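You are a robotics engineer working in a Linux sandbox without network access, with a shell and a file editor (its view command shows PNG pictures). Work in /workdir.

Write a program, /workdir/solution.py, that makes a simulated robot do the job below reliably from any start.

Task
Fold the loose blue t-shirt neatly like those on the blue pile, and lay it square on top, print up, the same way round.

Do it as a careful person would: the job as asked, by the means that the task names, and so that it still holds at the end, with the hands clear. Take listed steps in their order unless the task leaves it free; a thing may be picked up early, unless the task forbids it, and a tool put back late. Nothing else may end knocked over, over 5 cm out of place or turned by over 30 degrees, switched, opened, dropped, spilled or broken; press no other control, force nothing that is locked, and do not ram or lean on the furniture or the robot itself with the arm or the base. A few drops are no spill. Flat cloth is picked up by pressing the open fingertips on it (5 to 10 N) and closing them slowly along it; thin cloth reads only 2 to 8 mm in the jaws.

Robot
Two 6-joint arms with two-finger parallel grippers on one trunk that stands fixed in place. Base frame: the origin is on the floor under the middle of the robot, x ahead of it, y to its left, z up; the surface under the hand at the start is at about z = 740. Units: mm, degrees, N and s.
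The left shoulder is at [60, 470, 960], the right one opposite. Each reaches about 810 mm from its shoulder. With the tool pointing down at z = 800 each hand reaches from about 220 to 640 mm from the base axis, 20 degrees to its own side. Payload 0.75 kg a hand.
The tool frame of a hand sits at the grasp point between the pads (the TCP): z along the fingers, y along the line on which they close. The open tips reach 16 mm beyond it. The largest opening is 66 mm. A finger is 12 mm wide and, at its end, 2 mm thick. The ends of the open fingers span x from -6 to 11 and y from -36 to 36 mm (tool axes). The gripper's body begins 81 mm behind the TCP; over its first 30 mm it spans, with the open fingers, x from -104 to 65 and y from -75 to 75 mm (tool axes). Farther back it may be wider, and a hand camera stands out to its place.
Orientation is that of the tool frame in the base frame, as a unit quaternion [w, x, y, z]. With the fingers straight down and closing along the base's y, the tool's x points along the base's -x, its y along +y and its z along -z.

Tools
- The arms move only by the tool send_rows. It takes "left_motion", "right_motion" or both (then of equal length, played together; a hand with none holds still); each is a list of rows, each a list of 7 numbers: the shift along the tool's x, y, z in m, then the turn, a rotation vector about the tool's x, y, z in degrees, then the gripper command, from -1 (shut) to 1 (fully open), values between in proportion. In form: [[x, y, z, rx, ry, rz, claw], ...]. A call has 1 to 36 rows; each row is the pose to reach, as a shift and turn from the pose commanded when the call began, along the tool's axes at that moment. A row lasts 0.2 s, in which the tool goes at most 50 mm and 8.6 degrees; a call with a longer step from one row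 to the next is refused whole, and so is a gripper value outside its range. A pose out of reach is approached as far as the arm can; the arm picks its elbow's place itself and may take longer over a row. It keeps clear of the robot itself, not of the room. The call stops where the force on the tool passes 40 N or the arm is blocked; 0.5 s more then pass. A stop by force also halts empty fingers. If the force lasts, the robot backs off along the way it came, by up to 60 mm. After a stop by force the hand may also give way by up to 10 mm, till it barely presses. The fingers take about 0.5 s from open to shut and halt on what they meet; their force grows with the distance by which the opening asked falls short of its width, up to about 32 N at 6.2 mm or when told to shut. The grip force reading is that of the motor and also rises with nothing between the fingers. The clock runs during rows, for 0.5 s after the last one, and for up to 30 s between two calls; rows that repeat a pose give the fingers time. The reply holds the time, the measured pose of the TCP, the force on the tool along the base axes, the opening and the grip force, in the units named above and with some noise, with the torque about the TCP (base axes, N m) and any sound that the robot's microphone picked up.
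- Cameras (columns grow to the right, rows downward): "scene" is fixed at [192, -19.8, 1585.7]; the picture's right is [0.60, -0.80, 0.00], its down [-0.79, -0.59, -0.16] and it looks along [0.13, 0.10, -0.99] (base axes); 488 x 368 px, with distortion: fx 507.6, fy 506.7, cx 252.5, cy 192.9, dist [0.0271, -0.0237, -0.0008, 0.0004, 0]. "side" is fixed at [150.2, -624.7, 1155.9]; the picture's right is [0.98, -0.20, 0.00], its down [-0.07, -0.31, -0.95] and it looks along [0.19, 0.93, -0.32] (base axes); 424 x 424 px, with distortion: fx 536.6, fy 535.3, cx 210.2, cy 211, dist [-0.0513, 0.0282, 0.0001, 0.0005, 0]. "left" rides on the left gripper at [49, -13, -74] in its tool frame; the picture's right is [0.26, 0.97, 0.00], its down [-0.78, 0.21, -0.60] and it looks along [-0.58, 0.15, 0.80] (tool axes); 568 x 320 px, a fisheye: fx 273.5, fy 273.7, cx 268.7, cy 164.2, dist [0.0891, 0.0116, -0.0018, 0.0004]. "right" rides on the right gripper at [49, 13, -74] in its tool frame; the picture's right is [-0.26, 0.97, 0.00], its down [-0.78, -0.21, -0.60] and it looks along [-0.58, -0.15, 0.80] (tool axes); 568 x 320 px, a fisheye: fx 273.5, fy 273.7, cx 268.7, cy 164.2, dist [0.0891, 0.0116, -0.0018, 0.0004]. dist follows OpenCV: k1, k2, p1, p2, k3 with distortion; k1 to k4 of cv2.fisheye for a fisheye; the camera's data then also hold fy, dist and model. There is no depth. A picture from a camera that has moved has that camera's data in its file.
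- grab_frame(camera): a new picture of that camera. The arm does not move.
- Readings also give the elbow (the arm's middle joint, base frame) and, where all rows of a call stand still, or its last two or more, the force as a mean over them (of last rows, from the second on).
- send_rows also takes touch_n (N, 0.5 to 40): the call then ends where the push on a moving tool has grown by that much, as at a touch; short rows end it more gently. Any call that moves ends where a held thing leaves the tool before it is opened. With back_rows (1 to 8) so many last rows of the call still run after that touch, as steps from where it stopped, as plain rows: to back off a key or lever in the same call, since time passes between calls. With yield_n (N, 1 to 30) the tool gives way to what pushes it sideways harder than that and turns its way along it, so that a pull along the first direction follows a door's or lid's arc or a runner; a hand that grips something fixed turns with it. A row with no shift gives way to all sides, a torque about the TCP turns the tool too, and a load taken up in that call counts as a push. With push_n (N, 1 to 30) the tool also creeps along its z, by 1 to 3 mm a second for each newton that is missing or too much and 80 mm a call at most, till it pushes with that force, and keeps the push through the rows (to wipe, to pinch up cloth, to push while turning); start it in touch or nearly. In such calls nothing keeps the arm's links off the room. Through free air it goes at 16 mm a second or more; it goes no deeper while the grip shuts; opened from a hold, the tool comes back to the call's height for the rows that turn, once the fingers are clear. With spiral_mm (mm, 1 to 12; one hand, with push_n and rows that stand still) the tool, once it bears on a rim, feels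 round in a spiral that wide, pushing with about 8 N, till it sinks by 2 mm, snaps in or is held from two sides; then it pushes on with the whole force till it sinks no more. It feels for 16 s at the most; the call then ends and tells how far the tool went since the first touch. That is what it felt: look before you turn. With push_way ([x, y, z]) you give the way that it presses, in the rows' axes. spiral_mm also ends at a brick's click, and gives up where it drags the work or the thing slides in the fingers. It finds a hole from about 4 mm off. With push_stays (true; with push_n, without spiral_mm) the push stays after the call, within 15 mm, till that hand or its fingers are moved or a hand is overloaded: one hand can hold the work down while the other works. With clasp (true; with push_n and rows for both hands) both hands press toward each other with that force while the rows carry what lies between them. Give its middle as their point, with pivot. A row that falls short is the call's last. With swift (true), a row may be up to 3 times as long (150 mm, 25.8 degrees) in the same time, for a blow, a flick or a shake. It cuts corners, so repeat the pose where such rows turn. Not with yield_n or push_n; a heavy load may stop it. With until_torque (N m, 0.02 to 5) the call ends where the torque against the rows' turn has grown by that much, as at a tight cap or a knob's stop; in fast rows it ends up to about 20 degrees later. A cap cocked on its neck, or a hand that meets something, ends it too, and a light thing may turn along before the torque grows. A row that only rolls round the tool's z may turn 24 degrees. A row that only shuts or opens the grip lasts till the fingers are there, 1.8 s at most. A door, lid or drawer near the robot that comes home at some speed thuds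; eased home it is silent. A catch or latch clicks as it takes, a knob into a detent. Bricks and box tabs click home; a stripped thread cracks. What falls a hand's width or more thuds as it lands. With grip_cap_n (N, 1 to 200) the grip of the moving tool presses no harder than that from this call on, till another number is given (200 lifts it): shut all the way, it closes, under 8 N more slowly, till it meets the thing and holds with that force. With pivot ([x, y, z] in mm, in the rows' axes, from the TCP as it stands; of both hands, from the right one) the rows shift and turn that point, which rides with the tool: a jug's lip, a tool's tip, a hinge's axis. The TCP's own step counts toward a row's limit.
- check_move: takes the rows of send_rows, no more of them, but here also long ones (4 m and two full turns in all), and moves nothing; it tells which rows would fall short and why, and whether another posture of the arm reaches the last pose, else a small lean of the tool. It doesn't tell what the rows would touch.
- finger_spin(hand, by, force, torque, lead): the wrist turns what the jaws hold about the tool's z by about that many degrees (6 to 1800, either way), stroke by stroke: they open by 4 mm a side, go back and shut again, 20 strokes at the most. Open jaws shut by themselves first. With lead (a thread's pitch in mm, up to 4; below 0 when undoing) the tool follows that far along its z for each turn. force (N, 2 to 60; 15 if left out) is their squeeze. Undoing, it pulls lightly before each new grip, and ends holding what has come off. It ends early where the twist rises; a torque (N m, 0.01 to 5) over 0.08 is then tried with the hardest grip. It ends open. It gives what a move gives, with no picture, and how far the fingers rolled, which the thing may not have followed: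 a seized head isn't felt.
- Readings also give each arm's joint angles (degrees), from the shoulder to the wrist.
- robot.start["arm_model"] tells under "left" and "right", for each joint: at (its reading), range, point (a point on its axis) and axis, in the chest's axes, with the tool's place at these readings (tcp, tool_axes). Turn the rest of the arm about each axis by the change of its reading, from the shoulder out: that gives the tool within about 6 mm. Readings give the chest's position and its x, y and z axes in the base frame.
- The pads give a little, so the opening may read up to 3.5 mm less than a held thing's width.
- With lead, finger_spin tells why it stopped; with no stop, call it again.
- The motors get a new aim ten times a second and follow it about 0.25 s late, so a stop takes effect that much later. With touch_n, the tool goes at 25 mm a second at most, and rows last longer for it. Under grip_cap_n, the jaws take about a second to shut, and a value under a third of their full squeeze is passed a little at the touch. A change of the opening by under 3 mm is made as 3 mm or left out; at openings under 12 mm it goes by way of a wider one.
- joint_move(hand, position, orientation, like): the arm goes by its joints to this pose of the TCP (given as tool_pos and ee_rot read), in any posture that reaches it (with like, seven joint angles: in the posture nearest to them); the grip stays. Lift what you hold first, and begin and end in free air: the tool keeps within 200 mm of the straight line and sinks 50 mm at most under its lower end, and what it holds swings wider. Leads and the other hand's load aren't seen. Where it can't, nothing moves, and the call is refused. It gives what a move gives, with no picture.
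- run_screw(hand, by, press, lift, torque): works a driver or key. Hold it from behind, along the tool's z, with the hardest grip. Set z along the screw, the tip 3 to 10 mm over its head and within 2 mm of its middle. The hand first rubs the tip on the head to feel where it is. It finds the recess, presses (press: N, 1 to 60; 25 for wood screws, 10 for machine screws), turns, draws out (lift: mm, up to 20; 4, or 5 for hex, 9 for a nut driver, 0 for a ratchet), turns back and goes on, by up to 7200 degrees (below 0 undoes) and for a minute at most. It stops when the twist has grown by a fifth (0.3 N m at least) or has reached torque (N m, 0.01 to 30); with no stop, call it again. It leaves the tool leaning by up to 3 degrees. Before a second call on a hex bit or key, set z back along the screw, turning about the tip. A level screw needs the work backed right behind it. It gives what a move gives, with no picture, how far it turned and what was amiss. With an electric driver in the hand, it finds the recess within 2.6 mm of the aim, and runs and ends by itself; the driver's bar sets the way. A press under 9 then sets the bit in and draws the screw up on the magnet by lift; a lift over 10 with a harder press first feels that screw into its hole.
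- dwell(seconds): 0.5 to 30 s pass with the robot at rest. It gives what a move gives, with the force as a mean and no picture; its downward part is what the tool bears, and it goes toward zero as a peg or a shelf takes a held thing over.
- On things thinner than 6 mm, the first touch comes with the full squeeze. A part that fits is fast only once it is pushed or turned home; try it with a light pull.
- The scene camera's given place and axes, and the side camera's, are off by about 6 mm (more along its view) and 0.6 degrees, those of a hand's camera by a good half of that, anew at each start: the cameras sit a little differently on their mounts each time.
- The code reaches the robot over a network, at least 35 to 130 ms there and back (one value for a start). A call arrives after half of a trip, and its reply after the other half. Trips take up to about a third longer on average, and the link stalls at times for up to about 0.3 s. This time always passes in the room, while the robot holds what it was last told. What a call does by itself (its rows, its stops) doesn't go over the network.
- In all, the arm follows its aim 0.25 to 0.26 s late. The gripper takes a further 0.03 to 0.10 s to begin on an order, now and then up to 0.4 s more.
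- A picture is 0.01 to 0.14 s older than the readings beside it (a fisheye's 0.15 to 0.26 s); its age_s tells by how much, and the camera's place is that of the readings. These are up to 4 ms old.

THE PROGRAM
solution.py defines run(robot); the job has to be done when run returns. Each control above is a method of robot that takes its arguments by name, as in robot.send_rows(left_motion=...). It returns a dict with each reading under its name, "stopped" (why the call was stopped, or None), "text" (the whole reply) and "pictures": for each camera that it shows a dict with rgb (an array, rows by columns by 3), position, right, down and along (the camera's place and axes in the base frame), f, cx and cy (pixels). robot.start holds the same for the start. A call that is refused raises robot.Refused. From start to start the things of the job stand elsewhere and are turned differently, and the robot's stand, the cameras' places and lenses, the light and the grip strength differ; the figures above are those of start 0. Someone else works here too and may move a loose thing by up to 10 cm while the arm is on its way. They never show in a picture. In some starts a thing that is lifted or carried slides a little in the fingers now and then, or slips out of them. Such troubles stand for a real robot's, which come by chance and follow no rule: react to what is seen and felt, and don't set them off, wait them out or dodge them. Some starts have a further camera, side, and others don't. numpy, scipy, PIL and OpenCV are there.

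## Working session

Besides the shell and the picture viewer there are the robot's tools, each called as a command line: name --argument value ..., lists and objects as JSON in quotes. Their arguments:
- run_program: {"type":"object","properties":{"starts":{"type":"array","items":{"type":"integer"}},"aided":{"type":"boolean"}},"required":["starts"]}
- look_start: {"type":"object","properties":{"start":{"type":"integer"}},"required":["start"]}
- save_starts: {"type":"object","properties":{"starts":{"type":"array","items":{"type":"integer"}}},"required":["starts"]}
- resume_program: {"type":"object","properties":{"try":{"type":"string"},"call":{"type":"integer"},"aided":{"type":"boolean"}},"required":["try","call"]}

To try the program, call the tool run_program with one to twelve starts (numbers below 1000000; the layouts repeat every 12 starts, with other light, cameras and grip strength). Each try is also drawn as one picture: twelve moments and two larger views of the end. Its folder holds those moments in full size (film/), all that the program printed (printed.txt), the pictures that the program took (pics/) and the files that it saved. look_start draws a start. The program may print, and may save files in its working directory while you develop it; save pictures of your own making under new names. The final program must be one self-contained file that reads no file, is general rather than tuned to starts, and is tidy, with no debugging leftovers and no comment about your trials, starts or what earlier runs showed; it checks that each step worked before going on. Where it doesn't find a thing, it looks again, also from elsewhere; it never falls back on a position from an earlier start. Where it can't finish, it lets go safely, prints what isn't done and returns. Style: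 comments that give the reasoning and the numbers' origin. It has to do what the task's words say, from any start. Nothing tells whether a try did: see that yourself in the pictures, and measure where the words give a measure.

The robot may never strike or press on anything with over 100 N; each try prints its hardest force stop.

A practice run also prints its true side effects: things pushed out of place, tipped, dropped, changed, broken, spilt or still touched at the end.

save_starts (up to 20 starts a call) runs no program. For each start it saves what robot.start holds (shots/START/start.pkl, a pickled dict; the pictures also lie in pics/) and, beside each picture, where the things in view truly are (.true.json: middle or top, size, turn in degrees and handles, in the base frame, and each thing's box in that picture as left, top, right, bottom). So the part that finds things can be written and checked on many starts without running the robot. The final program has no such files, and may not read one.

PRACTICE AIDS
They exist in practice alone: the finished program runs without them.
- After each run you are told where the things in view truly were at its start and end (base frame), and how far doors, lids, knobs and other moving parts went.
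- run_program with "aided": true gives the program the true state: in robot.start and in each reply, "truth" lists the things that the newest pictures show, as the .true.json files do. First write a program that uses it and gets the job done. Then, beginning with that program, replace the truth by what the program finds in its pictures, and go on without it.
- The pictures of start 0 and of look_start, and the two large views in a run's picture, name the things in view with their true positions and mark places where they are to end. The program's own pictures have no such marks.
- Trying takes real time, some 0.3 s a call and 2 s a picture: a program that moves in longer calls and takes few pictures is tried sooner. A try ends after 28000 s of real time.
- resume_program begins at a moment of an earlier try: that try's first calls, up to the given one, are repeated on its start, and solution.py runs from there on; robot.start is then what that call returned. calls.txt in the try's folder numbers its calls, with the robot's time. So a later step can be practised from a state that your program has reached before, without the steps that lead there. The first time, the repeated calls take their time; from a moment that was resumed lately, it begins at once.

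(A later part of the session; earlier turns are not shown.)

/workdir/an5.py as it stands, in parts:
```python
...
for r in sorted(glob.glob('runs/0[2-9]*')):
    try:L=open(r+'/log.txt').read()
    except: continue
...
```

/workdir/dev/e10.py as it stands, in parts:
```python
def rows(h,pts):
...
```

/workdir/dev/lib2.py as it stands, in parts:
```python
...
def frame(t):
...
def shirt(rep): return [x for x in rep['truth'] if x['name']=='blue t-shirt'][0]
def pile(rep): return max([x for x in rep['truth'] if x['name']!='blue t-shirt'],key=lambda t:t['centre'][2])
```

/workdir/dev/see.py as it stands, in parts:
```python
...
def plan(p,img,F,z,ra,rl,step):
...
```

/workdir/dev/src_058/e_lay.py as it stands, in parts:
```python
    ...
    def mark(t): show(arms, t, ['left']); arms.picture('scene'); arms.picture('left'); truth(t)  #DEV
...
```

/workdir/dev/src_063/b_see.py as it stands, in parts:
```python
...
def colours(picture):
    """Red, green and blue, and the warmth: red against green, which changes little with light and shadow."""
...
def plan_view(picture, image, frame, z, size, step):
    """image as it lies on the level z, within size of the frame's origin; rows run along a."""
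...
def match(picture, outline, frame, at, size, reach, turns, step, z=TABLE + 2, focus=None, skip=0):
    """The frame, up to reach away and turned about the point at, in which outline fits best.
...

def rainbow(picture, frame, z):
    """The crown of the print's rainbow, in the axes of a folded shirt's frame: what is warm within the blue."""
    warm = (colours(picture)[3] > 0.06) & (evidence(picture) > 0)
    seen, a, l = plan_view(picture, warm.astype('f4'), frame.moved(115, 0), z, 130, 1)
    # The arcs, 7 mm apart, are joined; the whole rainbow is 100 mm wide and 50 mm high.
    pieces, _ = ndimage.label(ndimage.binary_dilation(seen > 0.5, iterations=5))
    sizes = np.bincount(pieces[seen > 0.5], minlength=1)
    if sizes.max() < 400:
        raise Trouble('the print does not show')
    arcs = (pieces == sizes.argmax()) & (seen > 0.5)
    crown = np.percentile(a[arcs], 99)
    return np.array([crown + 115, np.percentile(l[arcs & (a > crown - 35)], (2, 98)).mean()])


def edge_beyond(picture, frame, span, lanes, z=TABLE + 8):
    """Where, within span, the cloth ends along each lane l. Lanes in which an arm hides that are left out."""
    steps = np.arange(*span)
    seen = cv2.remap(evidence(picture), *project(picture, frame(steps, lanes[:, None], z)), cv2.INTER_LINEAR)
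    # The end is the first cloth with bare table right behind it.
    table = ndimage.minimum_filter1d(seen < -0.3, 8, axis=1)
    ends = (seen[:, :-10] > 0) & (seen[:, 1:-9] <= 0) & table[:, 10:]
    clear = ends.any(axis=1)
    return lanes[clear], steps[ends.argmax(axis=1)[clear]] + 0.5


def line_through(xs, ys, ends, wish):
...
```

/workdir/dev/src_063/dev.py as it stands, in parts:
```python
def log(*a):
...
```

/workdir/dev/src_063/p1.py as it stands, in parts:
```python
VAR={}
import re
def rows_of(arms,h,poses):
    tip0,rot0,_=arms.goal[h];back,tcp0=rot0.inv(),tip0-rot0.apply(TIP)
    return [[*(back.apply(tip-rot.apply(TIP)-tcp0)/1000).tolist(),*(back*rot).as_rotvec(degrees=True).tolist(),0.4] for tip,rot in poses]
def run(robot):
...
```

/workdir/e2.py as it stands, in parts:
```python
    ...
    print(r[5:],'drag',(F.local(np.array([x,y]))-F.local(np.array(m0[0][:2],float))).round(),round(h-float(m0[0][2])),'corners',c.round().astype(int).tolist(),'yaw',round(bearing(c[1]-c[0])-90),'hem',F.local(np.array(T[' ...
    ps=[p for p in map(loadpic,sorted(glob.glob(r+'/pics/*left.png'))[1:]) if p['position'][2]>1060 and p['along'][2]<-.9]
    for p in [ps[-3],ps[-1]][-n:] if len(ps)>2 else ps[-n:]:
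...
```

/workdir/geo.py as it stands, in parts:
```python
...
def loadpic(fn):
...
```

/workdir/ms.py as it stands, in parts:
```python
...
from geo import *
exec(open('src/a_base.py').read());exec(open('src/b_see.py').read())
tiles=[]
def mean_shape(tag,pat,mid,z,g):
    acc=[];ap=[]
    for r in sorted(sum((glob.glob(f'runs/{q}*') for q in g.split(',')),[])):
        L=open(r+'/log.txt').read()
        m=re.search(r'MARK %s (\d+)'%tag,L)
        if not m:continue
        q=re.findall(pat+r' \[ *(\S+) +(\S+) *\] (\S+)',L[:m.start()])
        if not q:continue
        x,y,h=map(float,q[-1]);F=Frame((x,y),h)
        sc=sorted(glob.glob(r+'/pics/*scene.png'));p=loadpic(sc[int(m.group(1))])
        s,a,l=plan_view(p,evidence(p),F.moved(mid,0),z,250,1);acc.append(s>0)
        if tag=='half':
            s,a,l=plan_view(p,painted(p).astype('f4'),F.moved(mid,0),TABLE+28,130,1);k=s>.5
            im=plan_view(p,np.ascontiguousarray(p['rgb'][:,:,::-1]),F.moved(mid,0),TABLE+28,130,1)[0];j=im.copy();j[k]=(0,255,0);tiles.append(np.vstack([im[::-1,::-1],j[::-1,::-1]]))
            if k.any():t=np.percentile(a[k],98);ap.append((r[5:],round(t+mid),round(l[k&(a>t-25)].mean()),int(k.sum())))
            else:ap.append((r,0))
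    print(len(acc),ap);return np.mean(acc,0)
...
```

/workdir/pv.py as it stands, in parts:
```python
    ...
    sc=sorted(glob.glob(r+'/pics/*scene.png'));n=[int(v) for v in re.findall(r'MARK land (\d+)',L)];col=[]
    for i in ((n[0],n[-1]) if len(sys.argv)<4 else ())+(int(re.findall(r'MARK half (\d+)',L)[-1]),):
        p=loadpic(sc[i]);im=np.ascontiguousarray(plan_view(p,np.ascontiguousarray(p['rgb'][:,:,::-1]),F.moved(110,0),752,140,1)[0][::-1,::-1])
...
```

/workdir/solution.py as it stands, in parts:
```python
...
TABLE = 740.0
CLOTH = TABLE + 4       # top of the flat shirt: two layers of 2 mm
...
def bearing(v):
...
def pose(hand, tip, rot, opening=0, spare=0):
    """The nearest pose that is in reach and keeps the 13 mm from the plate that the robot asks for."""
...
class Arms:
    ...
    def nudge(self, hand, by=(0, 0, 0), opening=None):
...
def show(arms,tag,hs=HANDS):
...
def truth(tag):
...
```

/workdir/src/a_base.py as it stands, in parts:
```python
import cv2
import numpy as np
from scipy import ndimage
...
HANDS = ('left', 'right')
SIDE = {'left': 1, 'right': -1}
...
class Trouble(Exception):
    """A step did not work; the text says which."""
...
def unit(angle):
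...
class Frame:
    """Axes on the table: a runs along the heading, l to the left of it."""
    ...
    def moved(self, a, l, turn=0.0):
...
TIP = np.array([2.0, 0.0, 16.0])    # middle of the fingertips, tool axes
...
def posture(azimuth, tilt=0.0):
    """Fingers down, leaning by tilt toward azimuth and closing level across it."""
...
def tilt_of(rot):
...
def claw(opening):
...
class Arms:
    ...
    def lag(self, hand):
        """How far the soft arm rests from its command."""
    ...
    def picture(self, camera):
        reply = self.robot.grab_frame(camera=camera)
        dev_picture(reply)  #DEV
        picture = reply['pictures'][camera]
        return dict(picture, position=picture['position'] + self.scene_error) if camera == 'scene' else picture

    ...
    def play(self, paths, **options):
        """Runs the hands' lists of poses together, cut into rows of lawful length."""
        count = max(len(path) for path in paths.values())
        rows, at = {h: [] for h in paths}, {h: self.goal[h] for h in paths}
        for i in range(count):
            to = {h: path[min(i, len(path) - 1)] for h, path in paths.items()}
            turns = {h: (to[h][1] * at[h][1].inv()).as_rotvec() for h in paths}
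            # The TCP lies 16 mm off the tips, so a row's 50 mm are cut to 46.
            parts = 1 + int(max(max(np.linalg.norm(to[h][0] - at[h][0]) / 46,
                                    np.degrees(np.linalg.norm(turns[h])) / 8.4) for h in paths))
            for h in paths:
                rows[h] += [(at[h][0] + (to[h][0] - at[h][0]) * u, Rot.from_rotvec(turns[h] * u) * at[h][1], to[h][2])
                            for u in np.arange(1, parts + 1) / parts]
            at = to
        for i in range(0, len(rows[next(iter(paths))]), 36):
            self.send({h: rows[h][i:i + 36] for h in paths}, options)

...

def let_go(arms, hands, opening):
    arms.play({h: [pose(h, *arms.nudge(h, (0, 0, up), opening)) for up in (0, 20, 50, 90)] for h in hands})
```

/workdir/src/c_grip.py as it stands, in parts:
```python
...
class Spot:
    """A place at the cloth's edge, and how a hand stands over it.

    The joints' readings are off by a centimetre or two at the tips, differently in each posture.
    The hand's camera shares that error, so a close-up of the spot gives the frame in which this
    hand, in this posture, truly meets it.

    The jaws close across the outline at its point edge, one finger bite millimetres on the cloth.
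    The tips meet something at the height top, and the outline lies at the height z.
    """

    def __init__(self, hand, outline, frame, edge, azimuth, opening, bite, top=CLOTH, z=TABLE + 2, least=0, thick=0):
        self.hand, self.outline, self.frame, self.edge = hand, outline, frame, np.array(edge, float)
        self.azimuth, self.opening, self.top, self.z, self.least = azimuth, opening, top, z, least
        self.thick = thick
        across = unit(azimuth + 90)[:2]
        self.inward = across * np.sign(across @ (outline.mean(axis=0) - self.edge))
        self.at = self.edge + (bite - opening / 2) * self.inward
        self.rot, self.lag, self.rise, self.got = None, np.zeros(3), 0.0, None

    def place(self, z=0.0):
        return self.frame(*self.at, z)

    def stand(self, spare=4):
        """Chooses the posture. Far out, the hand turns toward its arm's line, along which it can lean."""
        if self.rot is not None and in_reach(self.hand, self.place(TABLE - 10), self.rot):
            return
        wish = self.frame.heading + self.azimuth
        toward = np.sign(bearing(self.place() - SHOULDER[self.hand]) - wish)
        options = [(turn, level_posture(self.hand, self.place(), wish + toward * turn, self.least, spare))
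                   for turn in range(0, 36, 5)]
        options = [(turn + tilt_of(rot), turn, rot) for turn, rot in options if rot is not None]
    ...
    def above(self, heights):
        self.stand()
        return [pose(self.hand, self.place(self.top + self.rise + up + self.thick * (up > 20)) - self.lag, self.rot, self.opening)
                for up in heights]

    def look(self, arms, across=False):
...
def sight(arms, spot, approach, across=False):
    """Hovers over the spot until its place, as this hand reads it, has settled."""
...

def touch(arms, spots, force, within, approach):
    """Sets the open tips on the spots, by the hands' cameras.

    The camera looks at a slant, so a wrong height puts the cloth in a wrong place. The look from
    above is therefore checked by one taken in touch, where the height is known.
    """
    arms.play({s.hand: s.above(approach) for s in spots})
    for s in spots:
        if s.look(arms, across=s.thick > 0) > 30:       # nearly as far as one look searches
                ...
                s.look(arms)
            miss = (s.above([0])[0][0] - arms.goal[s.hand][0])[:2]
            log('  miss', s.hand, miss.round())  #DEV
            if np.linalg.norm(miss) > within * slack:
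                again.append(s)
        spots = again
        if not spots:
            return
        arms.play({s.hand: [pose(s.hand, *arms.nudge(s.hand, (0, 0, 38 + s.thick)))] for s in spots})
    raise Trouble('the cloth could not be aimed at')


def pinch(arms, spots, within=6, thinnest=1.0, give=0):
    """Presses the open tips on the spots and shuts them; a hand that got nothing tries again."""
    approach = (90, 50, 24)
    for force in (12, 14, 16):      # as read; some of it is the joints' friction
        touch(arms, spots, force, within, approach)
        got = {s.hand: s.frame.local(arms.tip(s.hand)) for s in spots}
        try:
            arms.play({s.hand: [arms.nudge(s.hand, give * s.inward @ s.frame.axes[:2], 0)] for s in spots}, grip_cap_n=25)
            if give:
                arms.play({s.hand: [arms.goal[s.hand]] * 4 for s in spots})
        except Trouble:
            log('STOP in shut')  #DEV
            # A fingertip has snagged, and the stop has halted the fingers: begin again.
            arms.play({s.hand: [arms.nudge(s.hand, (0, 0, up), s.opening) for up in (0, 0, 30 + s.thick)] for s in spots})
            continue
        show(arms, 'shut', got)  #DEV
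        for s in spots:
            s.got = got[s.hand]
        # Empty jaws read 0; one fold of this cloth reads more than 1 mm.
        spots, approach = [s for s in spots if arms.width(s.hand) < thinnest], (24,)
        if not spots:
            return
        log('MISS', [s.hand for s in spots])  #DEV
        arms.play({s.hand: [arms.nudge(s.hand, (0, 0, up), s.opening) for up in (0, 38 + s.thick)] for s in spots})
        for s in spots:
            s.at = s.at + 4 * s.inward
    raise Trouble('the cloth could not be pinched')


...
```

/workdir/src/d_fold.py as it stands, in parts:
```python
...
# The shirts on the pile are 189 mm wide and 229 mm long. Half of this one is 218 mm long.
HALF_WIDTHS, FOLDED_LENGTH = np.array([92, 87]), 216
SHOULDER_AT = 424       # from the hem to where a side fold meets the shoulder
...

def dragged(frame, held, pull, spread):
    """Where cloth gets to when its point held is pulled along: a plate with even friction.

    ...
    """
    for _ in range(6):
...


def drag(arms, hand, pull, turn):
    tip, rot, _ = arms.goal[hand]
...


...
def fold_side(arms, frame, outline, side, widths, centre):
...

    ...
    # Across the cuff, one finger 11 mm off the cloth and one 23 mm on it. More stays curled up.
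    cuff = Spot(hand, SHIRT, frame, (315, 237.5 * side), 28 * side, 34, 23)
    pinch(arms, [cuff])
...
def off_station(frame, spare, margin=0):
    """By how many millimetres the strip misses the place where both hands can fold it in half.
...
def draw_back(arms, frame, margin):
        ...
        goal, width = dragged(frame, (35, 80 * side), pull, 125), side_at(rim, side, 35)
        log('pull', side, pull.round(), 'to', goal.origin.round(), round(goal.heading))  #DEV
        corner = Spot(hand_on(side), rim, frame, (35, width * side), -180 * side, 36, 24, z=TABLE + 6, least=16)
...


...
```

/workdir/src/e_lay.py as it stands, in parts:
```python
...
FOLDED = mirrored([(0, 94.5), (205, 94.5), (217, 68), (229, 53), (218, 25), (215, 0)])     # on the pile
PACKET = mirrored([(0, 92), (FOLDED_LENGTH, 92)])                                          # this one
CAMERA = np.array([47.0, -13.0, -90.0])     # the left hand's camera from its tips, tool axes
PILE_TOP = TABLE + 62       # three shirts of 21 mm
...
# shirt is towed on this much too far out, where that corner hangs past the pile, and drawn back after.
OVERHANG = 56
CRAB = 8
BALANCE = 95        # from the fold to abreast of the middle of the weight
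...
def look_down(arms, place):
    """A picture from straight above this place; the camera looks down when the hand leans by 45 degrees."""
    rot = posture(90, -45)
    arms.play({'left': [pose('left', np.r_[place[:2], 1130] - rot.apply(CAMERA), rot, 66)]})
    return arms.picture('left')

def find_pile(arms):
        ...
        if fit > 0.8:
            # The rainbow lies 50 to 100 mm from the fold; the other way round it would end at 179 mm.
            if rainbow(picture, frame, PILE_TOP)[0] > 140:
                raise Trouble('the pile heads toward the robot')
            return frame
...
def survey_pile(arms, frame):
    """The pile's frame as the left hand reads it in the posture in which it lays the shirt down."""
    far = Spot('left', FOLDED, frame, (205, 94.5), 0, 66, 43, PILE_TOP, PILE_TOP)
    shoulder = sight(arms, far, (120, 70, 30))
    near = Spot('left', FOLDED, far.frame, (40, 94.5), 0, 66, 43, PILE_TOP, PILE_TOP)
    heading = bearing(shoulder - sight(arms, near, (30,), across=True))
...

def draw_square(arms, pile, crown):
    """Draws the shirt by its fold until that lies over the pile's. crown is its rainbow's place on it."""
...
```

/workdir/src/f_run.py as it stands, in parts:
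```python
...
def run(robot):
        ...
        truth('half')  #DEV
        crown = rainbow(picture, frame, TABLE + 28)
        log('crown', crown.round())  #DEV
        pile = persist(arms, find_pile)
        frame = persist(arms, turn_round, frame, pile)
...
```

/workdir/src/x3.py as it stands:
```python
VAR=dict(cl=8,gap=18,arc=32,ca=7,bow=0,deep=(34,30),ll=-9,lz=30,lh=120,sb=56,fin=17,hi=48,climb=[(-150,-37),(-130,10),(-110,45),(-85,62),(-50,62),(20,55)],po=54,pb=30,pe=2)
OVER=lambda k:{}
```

```bash
cd /workdir && python - <<'E'
import re
def sub(f,a,b):
    s=open('src/'+f).read();assert s.count(a)==1,(f,a,s.count(a));open('src/'+f,'w').write(s.replace(a,b))
def between(f,a,b,new):
    s=open('src/'+f).read();i=s.index(a);j=s.index(b,i) if b else len(s);open('src/'+f,'w').write(s[:i]+new+s[j:])
sub('a_base.py',"import cv2\n","import re\n\nimport cv2\n")
between('a_base.py',"        for i in range(0, len(rows[next","def let_go",'''        done = self.send({h: rows[h][:36] for h in paths}, options)
        if any(rows[h][done:] for h in paths):
            self.play({h: rows[h][done:] for h in paths}, **options)

    def send(self, rows, options):
        """One call. Gives how many rows were run, since a row that falls short is a call's last."""
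        motions = {}
        for h, poses in rows.items():
            tip0, rot0, _ = self.goal[h]
            back, tcp0 = rot0.inv(), tip0 - rot0.apply(TIP)
            motions[h + '_motion'] = [[*(back.apply(tip - rot.apply(TIP) - tcp0) / 1000).tolist(),
                                       *(back * rot).as_rotvec(degrees=True).tolist(), claw(opening)]
                                      for tip, rot, opening in poses]
        self.last = self.robot.send_rows(**motions, **options)
        if self.last['stopped']: log('STOPPED', self.last['stopped'], self.last['text'].replace('\\n', ' ; ')[:900])  #DEV
        short = re.findall(r'(left|right) hand out of reach.*?row (\\d+).*?short by ([\\d.]+) mm and ([\\d.]+)', self.last['text'])
        if short: log('SHORT', [l for l in self.last['text'].split('\\n') if 'out of reach' in l], {h: (p[-1][0].round(), tilt_of(p[-1][1]).round()) for h, p in rows.items()})  #DEV
        done = min([int(row) for _, row, _, _ in short] + [len(poses) for poses in rows.values()])
        for h, poses in rows.items():
            self.goal[h] = poses[done - 1]
        # Rows count from the pose commanded. After a shortfall or a stop, that is about where the hand is.
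        for h, _, millimetres, degrees in short:
            tip, rot, opening = self.goal[h]
            self.goal[h] = self.tip(h) if float(millimetres) > 5 else tip, self.rot(h) if float(degrees) > 1 else rot, opening
        if self.last['stopped']:
            for h in rows:
                self.rebase(h)
            raise Trouble('a move was stopped: ' + self.last['stopped'])
        return done

    def rebase(self, hand):
        self.goal[hand] = self.tip(hand), self.rot(hand), self.goal[hand][2]

    def park(self, hands=HANDS):
        """High up and aside, out of the scene camera's view of the shirt."""
        self.play({h: [(np.array([300.0, 540.0 * SIDE[h], 995.0]), posture(-50 * SIDE[h]), self.goal[h][2])]
                   for h in hands})
        # Here a hand rests within 7 mm and 1 degree of its command. More is left over from a stop.
        for h in hands:
            if np.linalg.norm(self.lag(h)) > 10 or (self.rot(h) * self.goal[h][1].inv()).magnitude() > np.radians(1.8):
                log('REBASE', h, self.lag(h).round(), np.degrees((self.rot(h) * self.goal[h][1].inv()).magnitude()))  #DEV
                self.rebase(h)

    def clear(self):
        """Lets go of everything, lifts the hands straight off the cloth and parks them."""
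        low = [h for h in HANDS if self.tip(h)[2] < 900]
        if low:
            let_go(self, low, 44)
        self.park()


''')
# rainbow as a frame
between('b_see.py',"def rainbow","def edge_beyond",'''def rainbow(picture, frame, z):
    """The frame of the print's rainbow, from the middle of its base to its crown, in a folded shirt's axes."""
    warmth = colours(picture)[3]
    blue, warm = (plan_view(picture, mask.astype('f4'), frame.moved(115, 0), z, 170, 1.5)[0] > 0.5
                  for mask in (warmth < -0.11, warmth > 0.06))
    # The arcs are what is warm amid the blue. A finger may cover their ends, so narrow bays count too.
    arcs = warm & (ndimage.binary_fill_holes(blue) | ndimage.binary_closing(blue, iterations=8))
    along, across = np.mgrid[-45:46, -45:46] * 1.5
    radius, best = np.hypot(along, across), (0, None)
    for turn in range(-40, 41, 2):
        # The warm arcs fill half a ring from 22 to 50 mm; within 14 mm round it all is blue.
        ahead = along * unit(turn)[0] + across * unit(turn)[1]
        ring = np.clip(ahead / 1.5 + 0.5, 0, 1) * (abs(radius - 36) < 14)
        score = cv2.matchTemplate(arcs.astype('f4'), (2 * ring - (ahead > -14) * (radius < 64)).astype('f4'), cv2.TM_CCORR)
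        score = ndimage.gaussian_filter(score, 1) / ring.sum()
        i, j = np.unravel_index(score.argmax(), score.shape)
        if score[i, j] > best[0]:
            best = score[i, j], Frame(((i + 45) * 1.5 - 170 + 115, (j + 45) * 1.5 - 170), turn)
    log('rainbow', round(best[0], 2), best[1] and (best[1].origin[:2].round(), best[1].heading))  #DEV
    if best[0] < 0.2:
        raise Trouble('the print does not show')
    return best[1]


''')
E
cat > t2.py <<'E'
import glob,cv2,numpy as np,re,sys,ast
from geo import *
exec(open('src/a_base.py').read());exec(open('src/b_see.py').read())
LG=[];log=lambda *a:LG.append(a)
ims=[]
for r in sorted(sum((glob.glob(f'runs/{q}*') for q in sys.argv[1].split(',')),[])):
    L=open(r+'/log.txt').read()
    m=re.findall(r'PILE over \[(\S+), (\S+), \S+ (\S+)',L)
    if not m:continue
    x,y,h=map(float,m[0]);F=Frame((x,y),h).moved(-114.5,0)
    ps=[p for p in map(loadpic,sorted(glob.glob(r+'/pics/*left.png'))) if p['position'][2]>1060 and p['along'][2]<-.9]
    k=int(re.findall(r'MARK half (\d+)',L)[0]);sp=loadpic(sorted(glob.glob(r+'/pics/*scene.png'))[k])
    a=re.findall(r'packet \[ *(\S+) +(\S+) *\] (\S+)',L)[0];W=Frame((float(a[0]),float(a[1])),float(a[2]))
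    col=[]
    for p,G,z in((sp,W,768),(ps[0],F,802),(ps[-3] if len(ps)>2 else ps[-1],F,830),(ps[-2],F,830)):
        im=np.ascontiguousarray(plan_view(p,np.ascontiguousarray(p['rgb'][:,:,::-1]),G.moved(100,0),z,100,1)[0][::-1,::-1])
        try:
            R=rainbow(p,G,z)
            for rad in(22,50):cv2.polylines(im,[np.array([[100-q[1],200-q[0]] for q in [R(rad*np.cos(t),rad*np.sin(t)) for t in np.linspace(-np.pi/2,np.pi/2,20)]],'i4')],True,(255,255,255),1)
            cv2.putText(im,f"{r.split('start')[1]} {LG[-1][1]:.2f} {R.origin[0]:.0f} {R.origin[1]:.0f} {R.heading:.0f}",(3,14),0,0.45,(0,255,255),1)
        except Trouble:pass
        col.append(im)
    ims.append(np.vstack(col))
cv2.imwrite('m.png',np.hstack(ims))
E
python t2.py 063,064
```

```text
(no output)
```

View /workdir/m.png

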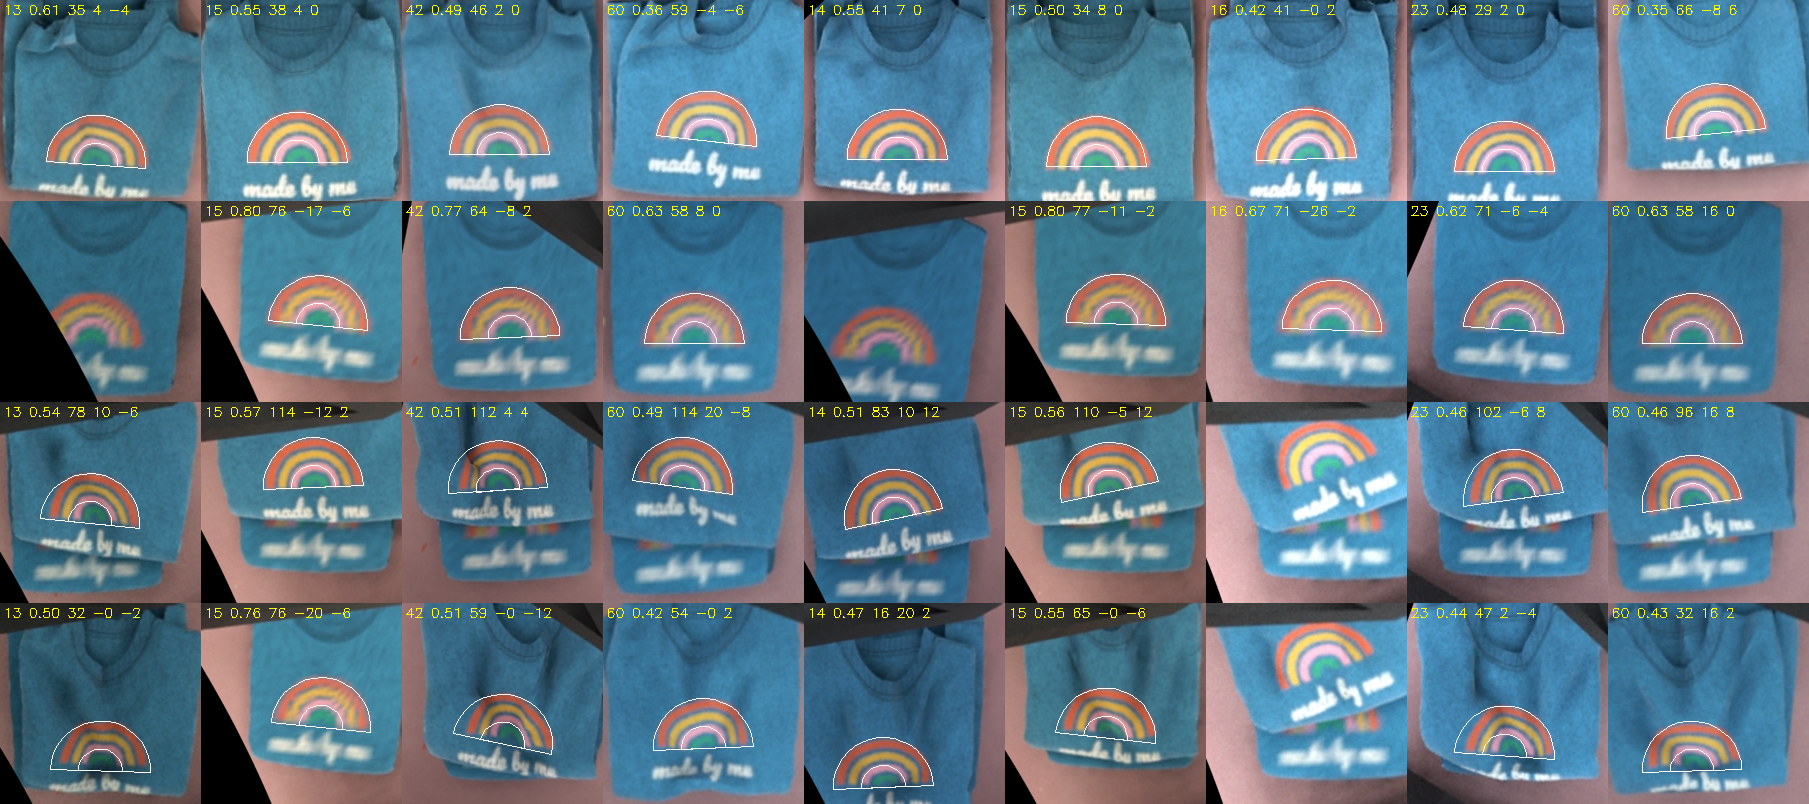

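```bash
cd /workdir && cat > ed.py <<'E'
def sub(f,a,b):
    s=open('/workdir/src/'+f).read();assert s.count(a)==1,(f,a,s.count(a));open('/workdir/src/'+f,'w').write(s.replace(a,b))
def between(f,a,b,new):
    s=open('/workdir/src/'+f).read();i=s.index(a);j=s.index(b,i) if b else len(s);open('/workdir/src/'+f,'w').write(s[:i]+new+s[j:])
E
python - <<'E'
from ed import *
between('b_see.py',"    warmth = colours(picture)[3]\n    blue, warm","    along, across",'''    warm = plan_view(picture, colours(picture)[3], frame.moved(115, 0), z, 170, 1.5)[0] > 0.06
    # The table is warm too, but in patches more than 40 mm across.
    arcs = warm & ~ndimage.maximum_filter(ndimage.minimum_filter(warm, 27), 37)
''')
# roll
between('c_grip.py',"    The jaws close across the outline","    def place",'''    The jaws close across the outline at its point edge, one finger bite millimetres on the cloth.
    The tips meet something at the height top, and the outline lies at the height z. The hand leans
    by least degrees or more, and hovers higher by thick. It is rolled by roll degrees so that the
    outer finger stands on the table: cloth would else slide away under it.
    """

    def __init__(self, hand, outline, frame, edge, azimuth, opening, bite,
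                 top=CLOTH, z=TABLE + 2, least=0, thick=0, roll=5):
        self.hand, self.outline, self.frame, self.edge = hand, outline, frame, np.array(edge, float)
        self.azimuth, self.opening, self.top, self.z = azimuth, opening, top, z
        self.least, self.thick, self.roll = least, thick, roll
        across = unit(azimuth + 90)[:2]
        self.inward = across * np.sign(across @ (outline.mean(axis=0) - self.edge))
        self.at = self.edge + (bite - opening / 2) * self.inward
        self.rot, self.lag, self.rise, self.got = None, np.zeros(3), 0.0, None

''')
sub('c_grip.py','''        return [pose(self.hand, self.place(self.top + self.rise + up + self.thick * (up > 20)) - self.lag, self.rot, self.opening)
                for up in heights]
''','''        rot = Rot.from_rotvec(unit(self.frame.heading + bearing(self.inward) - 90) * np.radians(self.roll)) * self.rot
        return [pose(self.hand, self.place(self.top + self.rise + up + self.thick * (up > 20)) - self.lag, rot, self.opening)
                for up in heights]
''')
sub('c_grip.py',"""def touch(""",'''def back_off(arms, spots):
    """Opens and lifts the hands. On the way up they trail their command by as much as 20 mm."""
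    arms.play({s.hand: [pose(s.hand, *arms.nudge(s.hand, (0, 0, up), s.opening)) for up in (0, 30, 60 + s.thick)]
               for s in spots})


def touch(''')
sub('c_grip.py',"        arms.play({s.hand: [pose(s.hand, *arms.nudge(s.hand, (0, 0, 38 + s.thick)))] for s in spots})\n","        back_off(arms, spots)\n")
sub('c_grip.py',"            arms.play({s.hand: [arms.nudge(s.hand, (0, 0, up), s.opening) for up in (0, 0, 30 + s.thick)] for s in spots})\n","            back_off(arms, spots)\n")
sub('c_grip.py',"        arms.play({s.hand: [arms.nudge(s.hand, (0, 0, up), s.opening) for up in (0, 38 + s.thick)] for s in spots})\n        for s in spots:\n            s.at = s.at + 4 * s.inward\n",
"""        back_off(arms, spots)
        # The hand is truly rolled by up to 6 degrees more or less than it reads, so both ways are tried.
        for s in spots:
            s.at, s.roll = s.at + 3 * s.inward, s.roll + roll
""")
sub('c_grip.py',"    for force in (12, 14, 16):      # as read; some of it is the joints' friction","    for force, roll in ((12, 5), (14, -10), (16, 0)):       # the force as read; some of it is friction")
sub('d_fold.py',"28 * side, 34, 23)","28 * side, 34, 23, roll=1)")
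sub('d_fold.py',"np.array([92, 87]), 216","np.array([94, 89]), 216")
between('d_fold.py',"def dragged","def drag(",'''def dragged(frame, held, pull, spread, middle=240):
    """Where cloth gets to when its point held is pulled along: a plate with even friction.

    The middle of its weight lies so far along its axis, and the weight a mean of spread from there.
    """
    for _ in range(6):
        arm, step = frame(*held) - frame(middle, 0), pull / 6
        turn = np.degrees(np.cross(arm, step)[2] / (spread ** 2 + arm @ arm))
        frame = Frame(frame(*held) + step, frame.heading + turn).moved(-held[0], -held[1])
    return frame


''')
sub('d_fold.py',"""        log('pull', side,""","""        if off_station(goal, 0, margin) > off_station(frame, 0, margin) - 2:
            break
        log('pull', side,""")
sub('e_lay.py',"CRAB = 8","CRAB = 5")
sub('e_lay.py',"OVERHANG = 56","OVERHANG = 60")
sub('e_lay.py',"""    arms.play({'left': [pose('left', np.r_[place[:2], 1130] - rot.apply(CAMERA), rot, 66)]})
""","""    tip = np.r_[place[:2], 1130] - rot.apply(CAMERA)
    # Coming always from the same side, the joints' play lies the same way in each picture.
    arms.play({'left': [pose('left', tip + (40, -40, -30), posture(80, -37), 66), pose('left', tip, rot, 66)]})
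""")
sub('e_lay.py',"""            # The rainbow lies 50 to 100 mm from the fold; the other way round it would end at 179 mm.
            if rainbow(picture, frame, PILE_TOP)[0] > 140:
""","""            # The rainbow stands 55 mm from the fold; the other way round it would lie beyond the middle.
            if rainbow(picture, frame, PILE_TOP).origin[0] > 100:
""")
sub('e_lay.py',"(205, 94.5), 0, 66, 43, PILE_TOP, PILE_TOP)","(205, 94.5), 0, 66, 43, PILE_TOP, PILE_TOP, roll=0)")
sub('e_lay.py',"(40, 94.5), 0, 66, 43, PILE_TOP, PILE_TOP)","(40, 94.5), 0, 66, 43, PILE_TOP, PILE_TOP, roll=0)")
between('e_lay.py',"def draw_square",None,'''def on_pile(picture, pile, mark):
    """The shirt's frame in the pile's axes. Blue on blue it is hard to see, but its rainbow stands at mark on it."""
    print_frame = rainbow(picture, pile, PILE_TOP + 28)
    # Towing draws the upper half toward the fold, and turns it a little to the left.
    return Frame(print_frame.origin, print_frame.heading - VAR['py']).moved(VAR['pa'] - mark[0], -mark[1])


def misfit(lies):
    """How far the corners of a shirt with this frame, in the pile's axes, are from lying evenly on it."""
    return np.linalg.norm(lies(*PACKET.T)[:, :2] - PACKET - (6, 0), axis=1)


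def best_draw(lies):
    """The point of the fold to take and the pull that leave the shirt squarest. Off the middle, a pull turns it."""
    plans = [((18, l), np.array([6 - lies(108, 0)[0] + 108, aside, 0])) for l in range(-50, 51, 10) for aside in range(-30, 31, 6)]
    plans = [(held, pull + (114 - dragged(lies, held, pull, 77, 108)(108, 0)[0], 0, 0)) for held, pull in plans]
    return min(plans, key=lambda plan: (misfit(dragged(lies, *plan, 77, 108)) ** 2).mean() + (plan[0][1] / 8) ** 2)


def draw_square(arms, pile, mark):
    """Draws the shirt by its fold until it lies square on the pile."""
    picture = look_down(arms, pile(95, 0))
    truth('over')  #DEV
    # The pile's near end still shows, and tells where the pile is in the pictures from this place.
    seen, fit = match(picture, FOLDED, pile, (20, 0), 130, 45, range(-14, 15, 2), 1.5, PILE_TOP, focus=60)
    lies = on_pile(picture, seen, mark)
    log('over', (seen(20, 0) - pile(20, 0)).round(), round(seen.heading - pile.heading), round(fit, 2), 'lies', lies.origin[:2].round(), lies.heading)  #DEV
    if fit < 0.7 or abs(lies(108, 0)[1]) > 60:
        raise Trouble('the shirt did not get onto the pile')
    for _ in range(2):
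        if lies.origin[0] < 22:
            break
        held, pull = best_draw(lies)
        log('draw', held, pull.round(), round(dragged(lies, held, pull, 77, 108).heading))  #DEV
        # In this posture the hand finds its own frame of the pile, from the near left corner.
        grip = Spot('left', FOLDED, Frame(pile(20, 0), seen.heading).moved(-20, 0), (0, 94.5), 90, VAR['po'], 0,
                    PILE_TOP + 12, PILE_TOP, thick=20)
        grip.at = np.array([0, 60.0])
        sight(arms, grip, (90, 50, 24))
        grip.edge, grip.at = np.array([0, 45.0]), lies(VAR['pb'] - VAR['po'] / 2, held[1])[:2]
        pinch(arms, [grip], within=7)
        arms.play({'left': [pose('left', grip.frame(*(grip.got + u * pull[:2]), grip.top + grip.rise + 14), grip.rot)
                            for u in np.linspace(0, 1, 6)]})
        show(arms, 'drawn', ['left'])  #DEV
        let_go(arms, ['left'], 40)
        lies = on_pile(look_down(arms, pile(95, 0)), seen, mark)
        log('lies', lies.origin[:2].round(), lies.heading, misfit(lies).round())  #DEV
    truth('end')  #DEV
    look_down(arms, pile(160, 0))  #DEV
    if np.abs(lies(108, 0)[:2] - (114, 0)).max() > 25 or abs(lies.heading) > 15:
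        raise Trouble('the shirt does not lie square on the pile')
''')
sub('f_run.py',"""        crown = rainbow(picture, frame, TABLE + 28)
        log('crown', crown.round())  #DEV
""","""        mark = rainbow(picture, frame, TABLE + 28).origin[:2]
""")
sub('f_run.py',"pile, crown)","pile, mark)")
sub('x3.py',"cl=8","cl=13");sub('x3.py',"pb=30,pe=2","pb=20,pa=10,py=3")
E
python t2.py 064 && python mk.py x3 && python - <<'E'
exec(open('/workdir/solution.py').read())
import time
for f in [((60,0),0),((60,-10),8),((70,-20),20),((50,10),-8),((35,0),5),((80,15),-15)]:
    t=time.time();L=Frame(*f);h,p=best_draw(L);g=dragged(L,h,p,77,108);print(f,h,p.round(),g.origin.round(),round(g.heading),misfit(g).round(),round(time.time()-t,2))
E
```

```text
((60, 0), 0) (18, 0) [-54.   0.   0.] [6. 0. 0.] 0 [0. 0. 0. 0.] 0.1
((60, -10), 8) (18, -20) [-57.   6.   0.] [ 6. -1.  0.] 0 [1. 2. 2. 1.] 0.1
((70, -20), 20) (18, -40) [-74.  12.   0.] [8. 0. 0.] 1 [1. 4. 6. 4.] 0.09
((50, 10), -8) (18, 20) [-46.  -6.   0.] [6. 2. 0.] -1 [2. 2. 2. 2.] 0.09
((35, 0), 5) (18, -40) [-32.   0.   0.] [6. 2. 0.] 0 [2. 1. 1. 2.] 0.1
((80, 15), -15) (18, 20) [-78. -12.   0.] [ 6. -2.  0.] -1 [3. 5. 5. 2.] 0.1
```

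View /workdir/m.png

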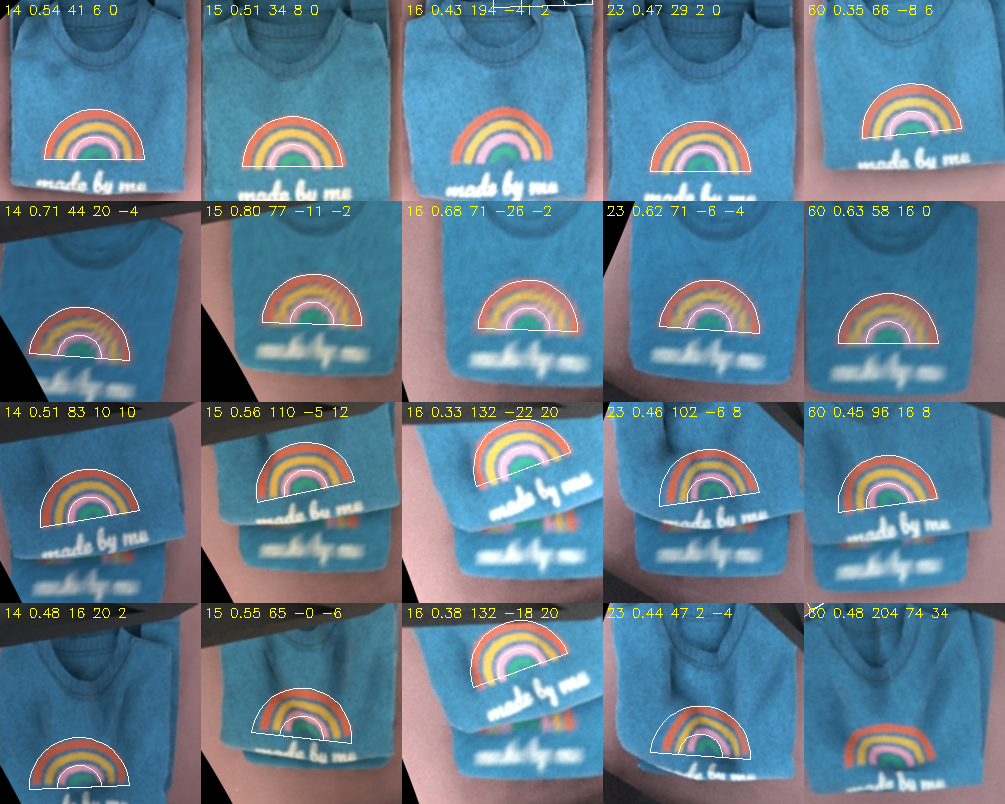

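```bash
cd /workdir && python - <<'E'
from ed import *
between('b_see.py',"    warm = plan_view(picture, colours","    along, across",'''    warmth = plan_view(picture, colours(picture)[3], frame.moved(115, 0), z, 170, 1.5)[0]
    # The table is warm too, but has no blue on both sides of it.
    blue = ndimage.binary_opening(warmth < -0.11, np.ones((5, 5))).cumsum(axis=1)
    arcs = (warmth > 0.06) & (blue > 0) & (blue < blue[:, -1:])
''')
E
python t2.py 063,064 && python mk.py x3 && python -c "
import cv2;m=cv2.imread('m.png');cv2.imwrite('m.png',cv2.resize(m,None,fx=.65,fy=.65,interpolation=cv2.INTER_AREA))"
```

```text
(no output)
```

View /workdir/m.png

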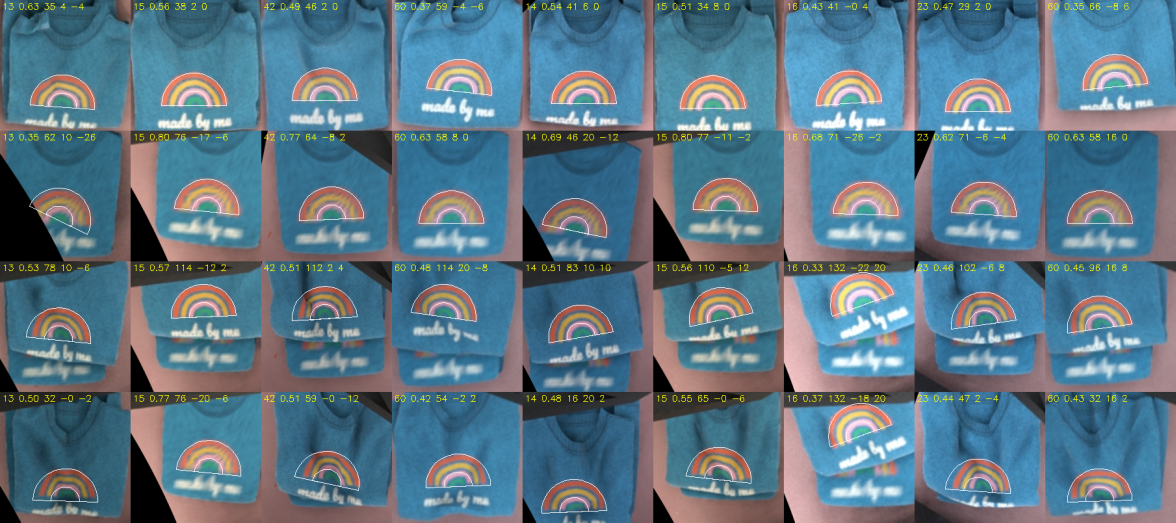

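run_program --starts '[16,18,17,21,22,31]' --aided true

```text
start 16: the program ran to its end; ended at 178 s after 135 calls; force stops 0; side effects: none; picture: runs/066_start16/film.png
truly, at the start (base frame, mm): blue t-shirt middle [451.0, 41.0, 742.0], its own corners (two of the hem, then the upper outer ends) [[212.0, -115.0, 742.0], [228.0, 218.0, 742.0], [578.0, 287.0, 743.0], [554.0, -217.0, 743.0]], the middle of its top edge [654.0, 31.0, 742.0], 100% lying open; folded blue t-shirt middle [339.0, 468.0, 792.0], turned -106.0 degrees; folded blue t-shirt middle [347.0, 460.0, 771.0], turned -105.0 degrees; folded blue t-shirt middle [342.0, 469.0, 750.0], turned -108.0 degrees
truly, at the end (base frame, mm): blue t-shirt middle [319.0, 458.0, 812.0], its own corners (two of the hem, then the upper outer ends) [[455.0, 468.0, 809.0], [381.0, 349.0, 771.0], [300.0, 460.0, 807.0], [323.0, 507.0, 813.0]], the middle of its top edge [409.0, 418.0, 808.0], 28% lying open; folded blue t-shirt middle [340.0, 483.0, 792.0], turned -99.0 degrees

start 18: the program ran to its end; ended at 170 s after 117 calls; force stops 0; side effects: none; picture: runs/066_start18/film.png
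truly, at the start (base frame, mm): blue t-shirt middle [444.0, -66.0, 742.0], its own corners (two of the hem, then the upper outer ends) [[216.0, -238.0, 742.0], [209.0, 95.0, 742.0], [553.0, 189.0, 743.0], [565.0, -316.0, 743.0]], the middle of its top edge [647.0, -62.0, 742.0], 100% lying open; folded blue t-shirt middle [398.0, 495.0, 792.0], turned -70.0 degrees
truly, at the end (base frame, mm): blue t-shirt middle [384.0, 491.0, 815.0], its own corners (two of the hem, then the upper outer ends) [[477.0, 589.0, 809.0], [516.0, 450.0, 807.0], [362.0, 471.0, 807.0], [360.0, 509.0, 811.0]], the middle of its top edge [470.0, 514.0, 810.0], 29% lying open; folded blue t-shirt middle [395.0, 501.0, 792.0], turned -67.0 degrees; folded blue t-shirt middle [409.0, 496.0, 771.0], turned -69.0 degrees; folded blue t-shirt middle [402.0, 501.0, 750.0], turned -72.0 degrees

start 17: the program ran to its end; ended at 206 s after 157 calls; force stops 1, the hardest at 40 N; side effects: none; picture: runs/066_start17/film.png
truly, at the start (base frame, mm): blue t-shirt middle [446.0, -66.0, 742.0], its own corners (two of the hem, then the upper outer ends) [[228.0, -250.0, 742.0], [202.0, 82.0, 742.0], [540.0, 195.0, 743.0], [580.0, -308.0, 743.0]], the middle of its top edge [648.0, -50.0, 742.0], 100% lying open; folded blue t-shirt middle [394.0, 393.0, 792.0], turned -90.0 degrees
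truly, at the end (base frame, mm): blue t-shirt middle [385.0, 394.0, 815.0], its own corners (two of the hem, then the upper outer ends) [[506.0, 462.0, 806.0], [494.0, 322.0, 808.0], [359.0, 373.0, 807.0], [400.0, 347.0, 820.0]], the middle of its top edge [478.0, 389.0, 811.0], 27% lying open; folded blue t-shirt middle [391.0, 400.0, 792.0], turned -87.0 degrees; folded blue t-shirt middle [399.0, 396.0, 750.0], turned -91.0 degrees

start 21: the program ran to its end; ended at 172 s after 126 calls; force stops 0; side effects: none; picture: runs/066_start21/film.png
truly, at the start (base frame, mm): blue t-shirt middle [451.0, 53.0, 742.0], its own corners (two of the hem, then the upper outer ends) [[223.0, -119.0, 742.0], [216.0, 214.0, 742.0], [560.0, 308.0, 743.0], [572.0, -197.0, 742.0]], the middle of its top edge [654.0, 57.0, 742.0], 100% lying open; folded blue t-shirt middle [388.0, 442.0, 792.0], turned -79.0 degrees; folded blue t-shirt middle [400.0, 447.0, 771.0], turned -77.0 degrees; folded blue t-shirt middle [393.0, 452.0, 750.0], turned -80.0 degrees
truly, at the end (base frame, mm): blue t-shirt middle [375.0, 449.0, 815.0], its own corners (two of the hem, then the upper outer ends) [[479.0, 539.0, 807.0], [499.0, 404.0, 808.0], [379.0, 474.0, 817.0], [345.0, 474.0, 811.0]], the middle of its top edge [468.0, 463.0, 808.0], 29% lying open; folded blue t-shirt middle [383.0, 449.0, 792.0], turned -75.0 degrees; folded blue t-shirt middle [400.0, 448.0, 771.0], turned -77.0 degrees; folded blue t-shirt middle [393.0, 452.0, 750.0], turned -80.0 degrees

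start 22: the program ran to its end; ended at 262 s after 224 calls; force stops 1, the hardest at 40 N; side effects: none; picture: runs/066_start22/film.png
truly, at the start (base frame, mm): blue t-shirt middle [460.0, 68.0, 742.0], its own corners (two of the hem, then the upper outer ends) [[231.0, -102.0, 742.0], [226.0, 231.0, 742.0], [569.0, 321.0, 742.0], [579.0, -183.0, 743.0]], the middle of its top edge [663.0, 71.0, 742.0], 100% lying open; folded blue t-shirt middle [371.0, 412.0, 792.0], turned -70.0 degrees; folded blue t-shirt middle [382.0, 411.0, 771.0], turned -68.0 degrees; folded blue t-shirt middle [374.0, 416.0, 750.0], turned -71.0 degrees
truly, at the end (base frame, mm): blue t-shirt middle [342.0, 405.0, 815.0], its own corners (two of the hem, then the upper outer ends) [[425.0, 476.0, 826.0], [471.0, 408.0, 809.0], [367.0, 438.0, 808.0], [277.0, 451.0, 812.0]], the middle of its top edge [433.0, 432.0, 811.0], 29% lying open; folded blue t-shirt middle [366.0, 420.0, 792.0], turned -64.0 degrees; folded blue t-shirt middle [382.0, 412.0, 771.0], turned -68.0 degrees; folded blue t-shirt middle [375.0, 416.0, 750.0], turned -71.0 degrees

start 31: the program ran to its end; ended at 200 s after 147 calls; force stops 0; side effects: none; picture: runs/066_start31/film.png
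truly, at the start (base frame, mm): blue t-shirt middle [430.0, 40.0, 742.0], its own corners (two of the hem, then the upper outer ends) [[189.0, -111.0, 742.0], [210.0, 221.0, 742.0], [561.0, 285.0, 743.0], [528.0, -219.0, 743.0]], the middle of its top edge [633.0, 28.0, 742.0], 100% lying open; folded blue t-shirt middle [377.0, 409.0, 792.0], turned -80.0 degrees; folded blue t-shirt middle [389.0, 415.0, 771.0], turned -79.0 degrees; folded blue t-shirt middle [382.0, 419.0, 750.0], turned -82.0 degrees
truly, at the end (base frame, mm): blue t-shirt middle [362.0, 417.0, 814.0], its own corners (two of the hem, then the upper outer ends) [[471.0, 508.0, 816.0], [482.0, 366.0, 807.0], [366.0, 421.0, 807.0], [337.0, 434.0, 807.0]], the middle of its top edge [451.0, 428.0, 808.0], 30% lying open; folded blue t-shirt middle [374.0, 416.0, 792.0], turned -77.0 degrees; folded blue t-shirt middle [389.0, 415.0, 771.0], turned -79.0 degrees; folded blue t-shirt middle [382.0, 419.0, 750.0], turned -82.0 degrees
```

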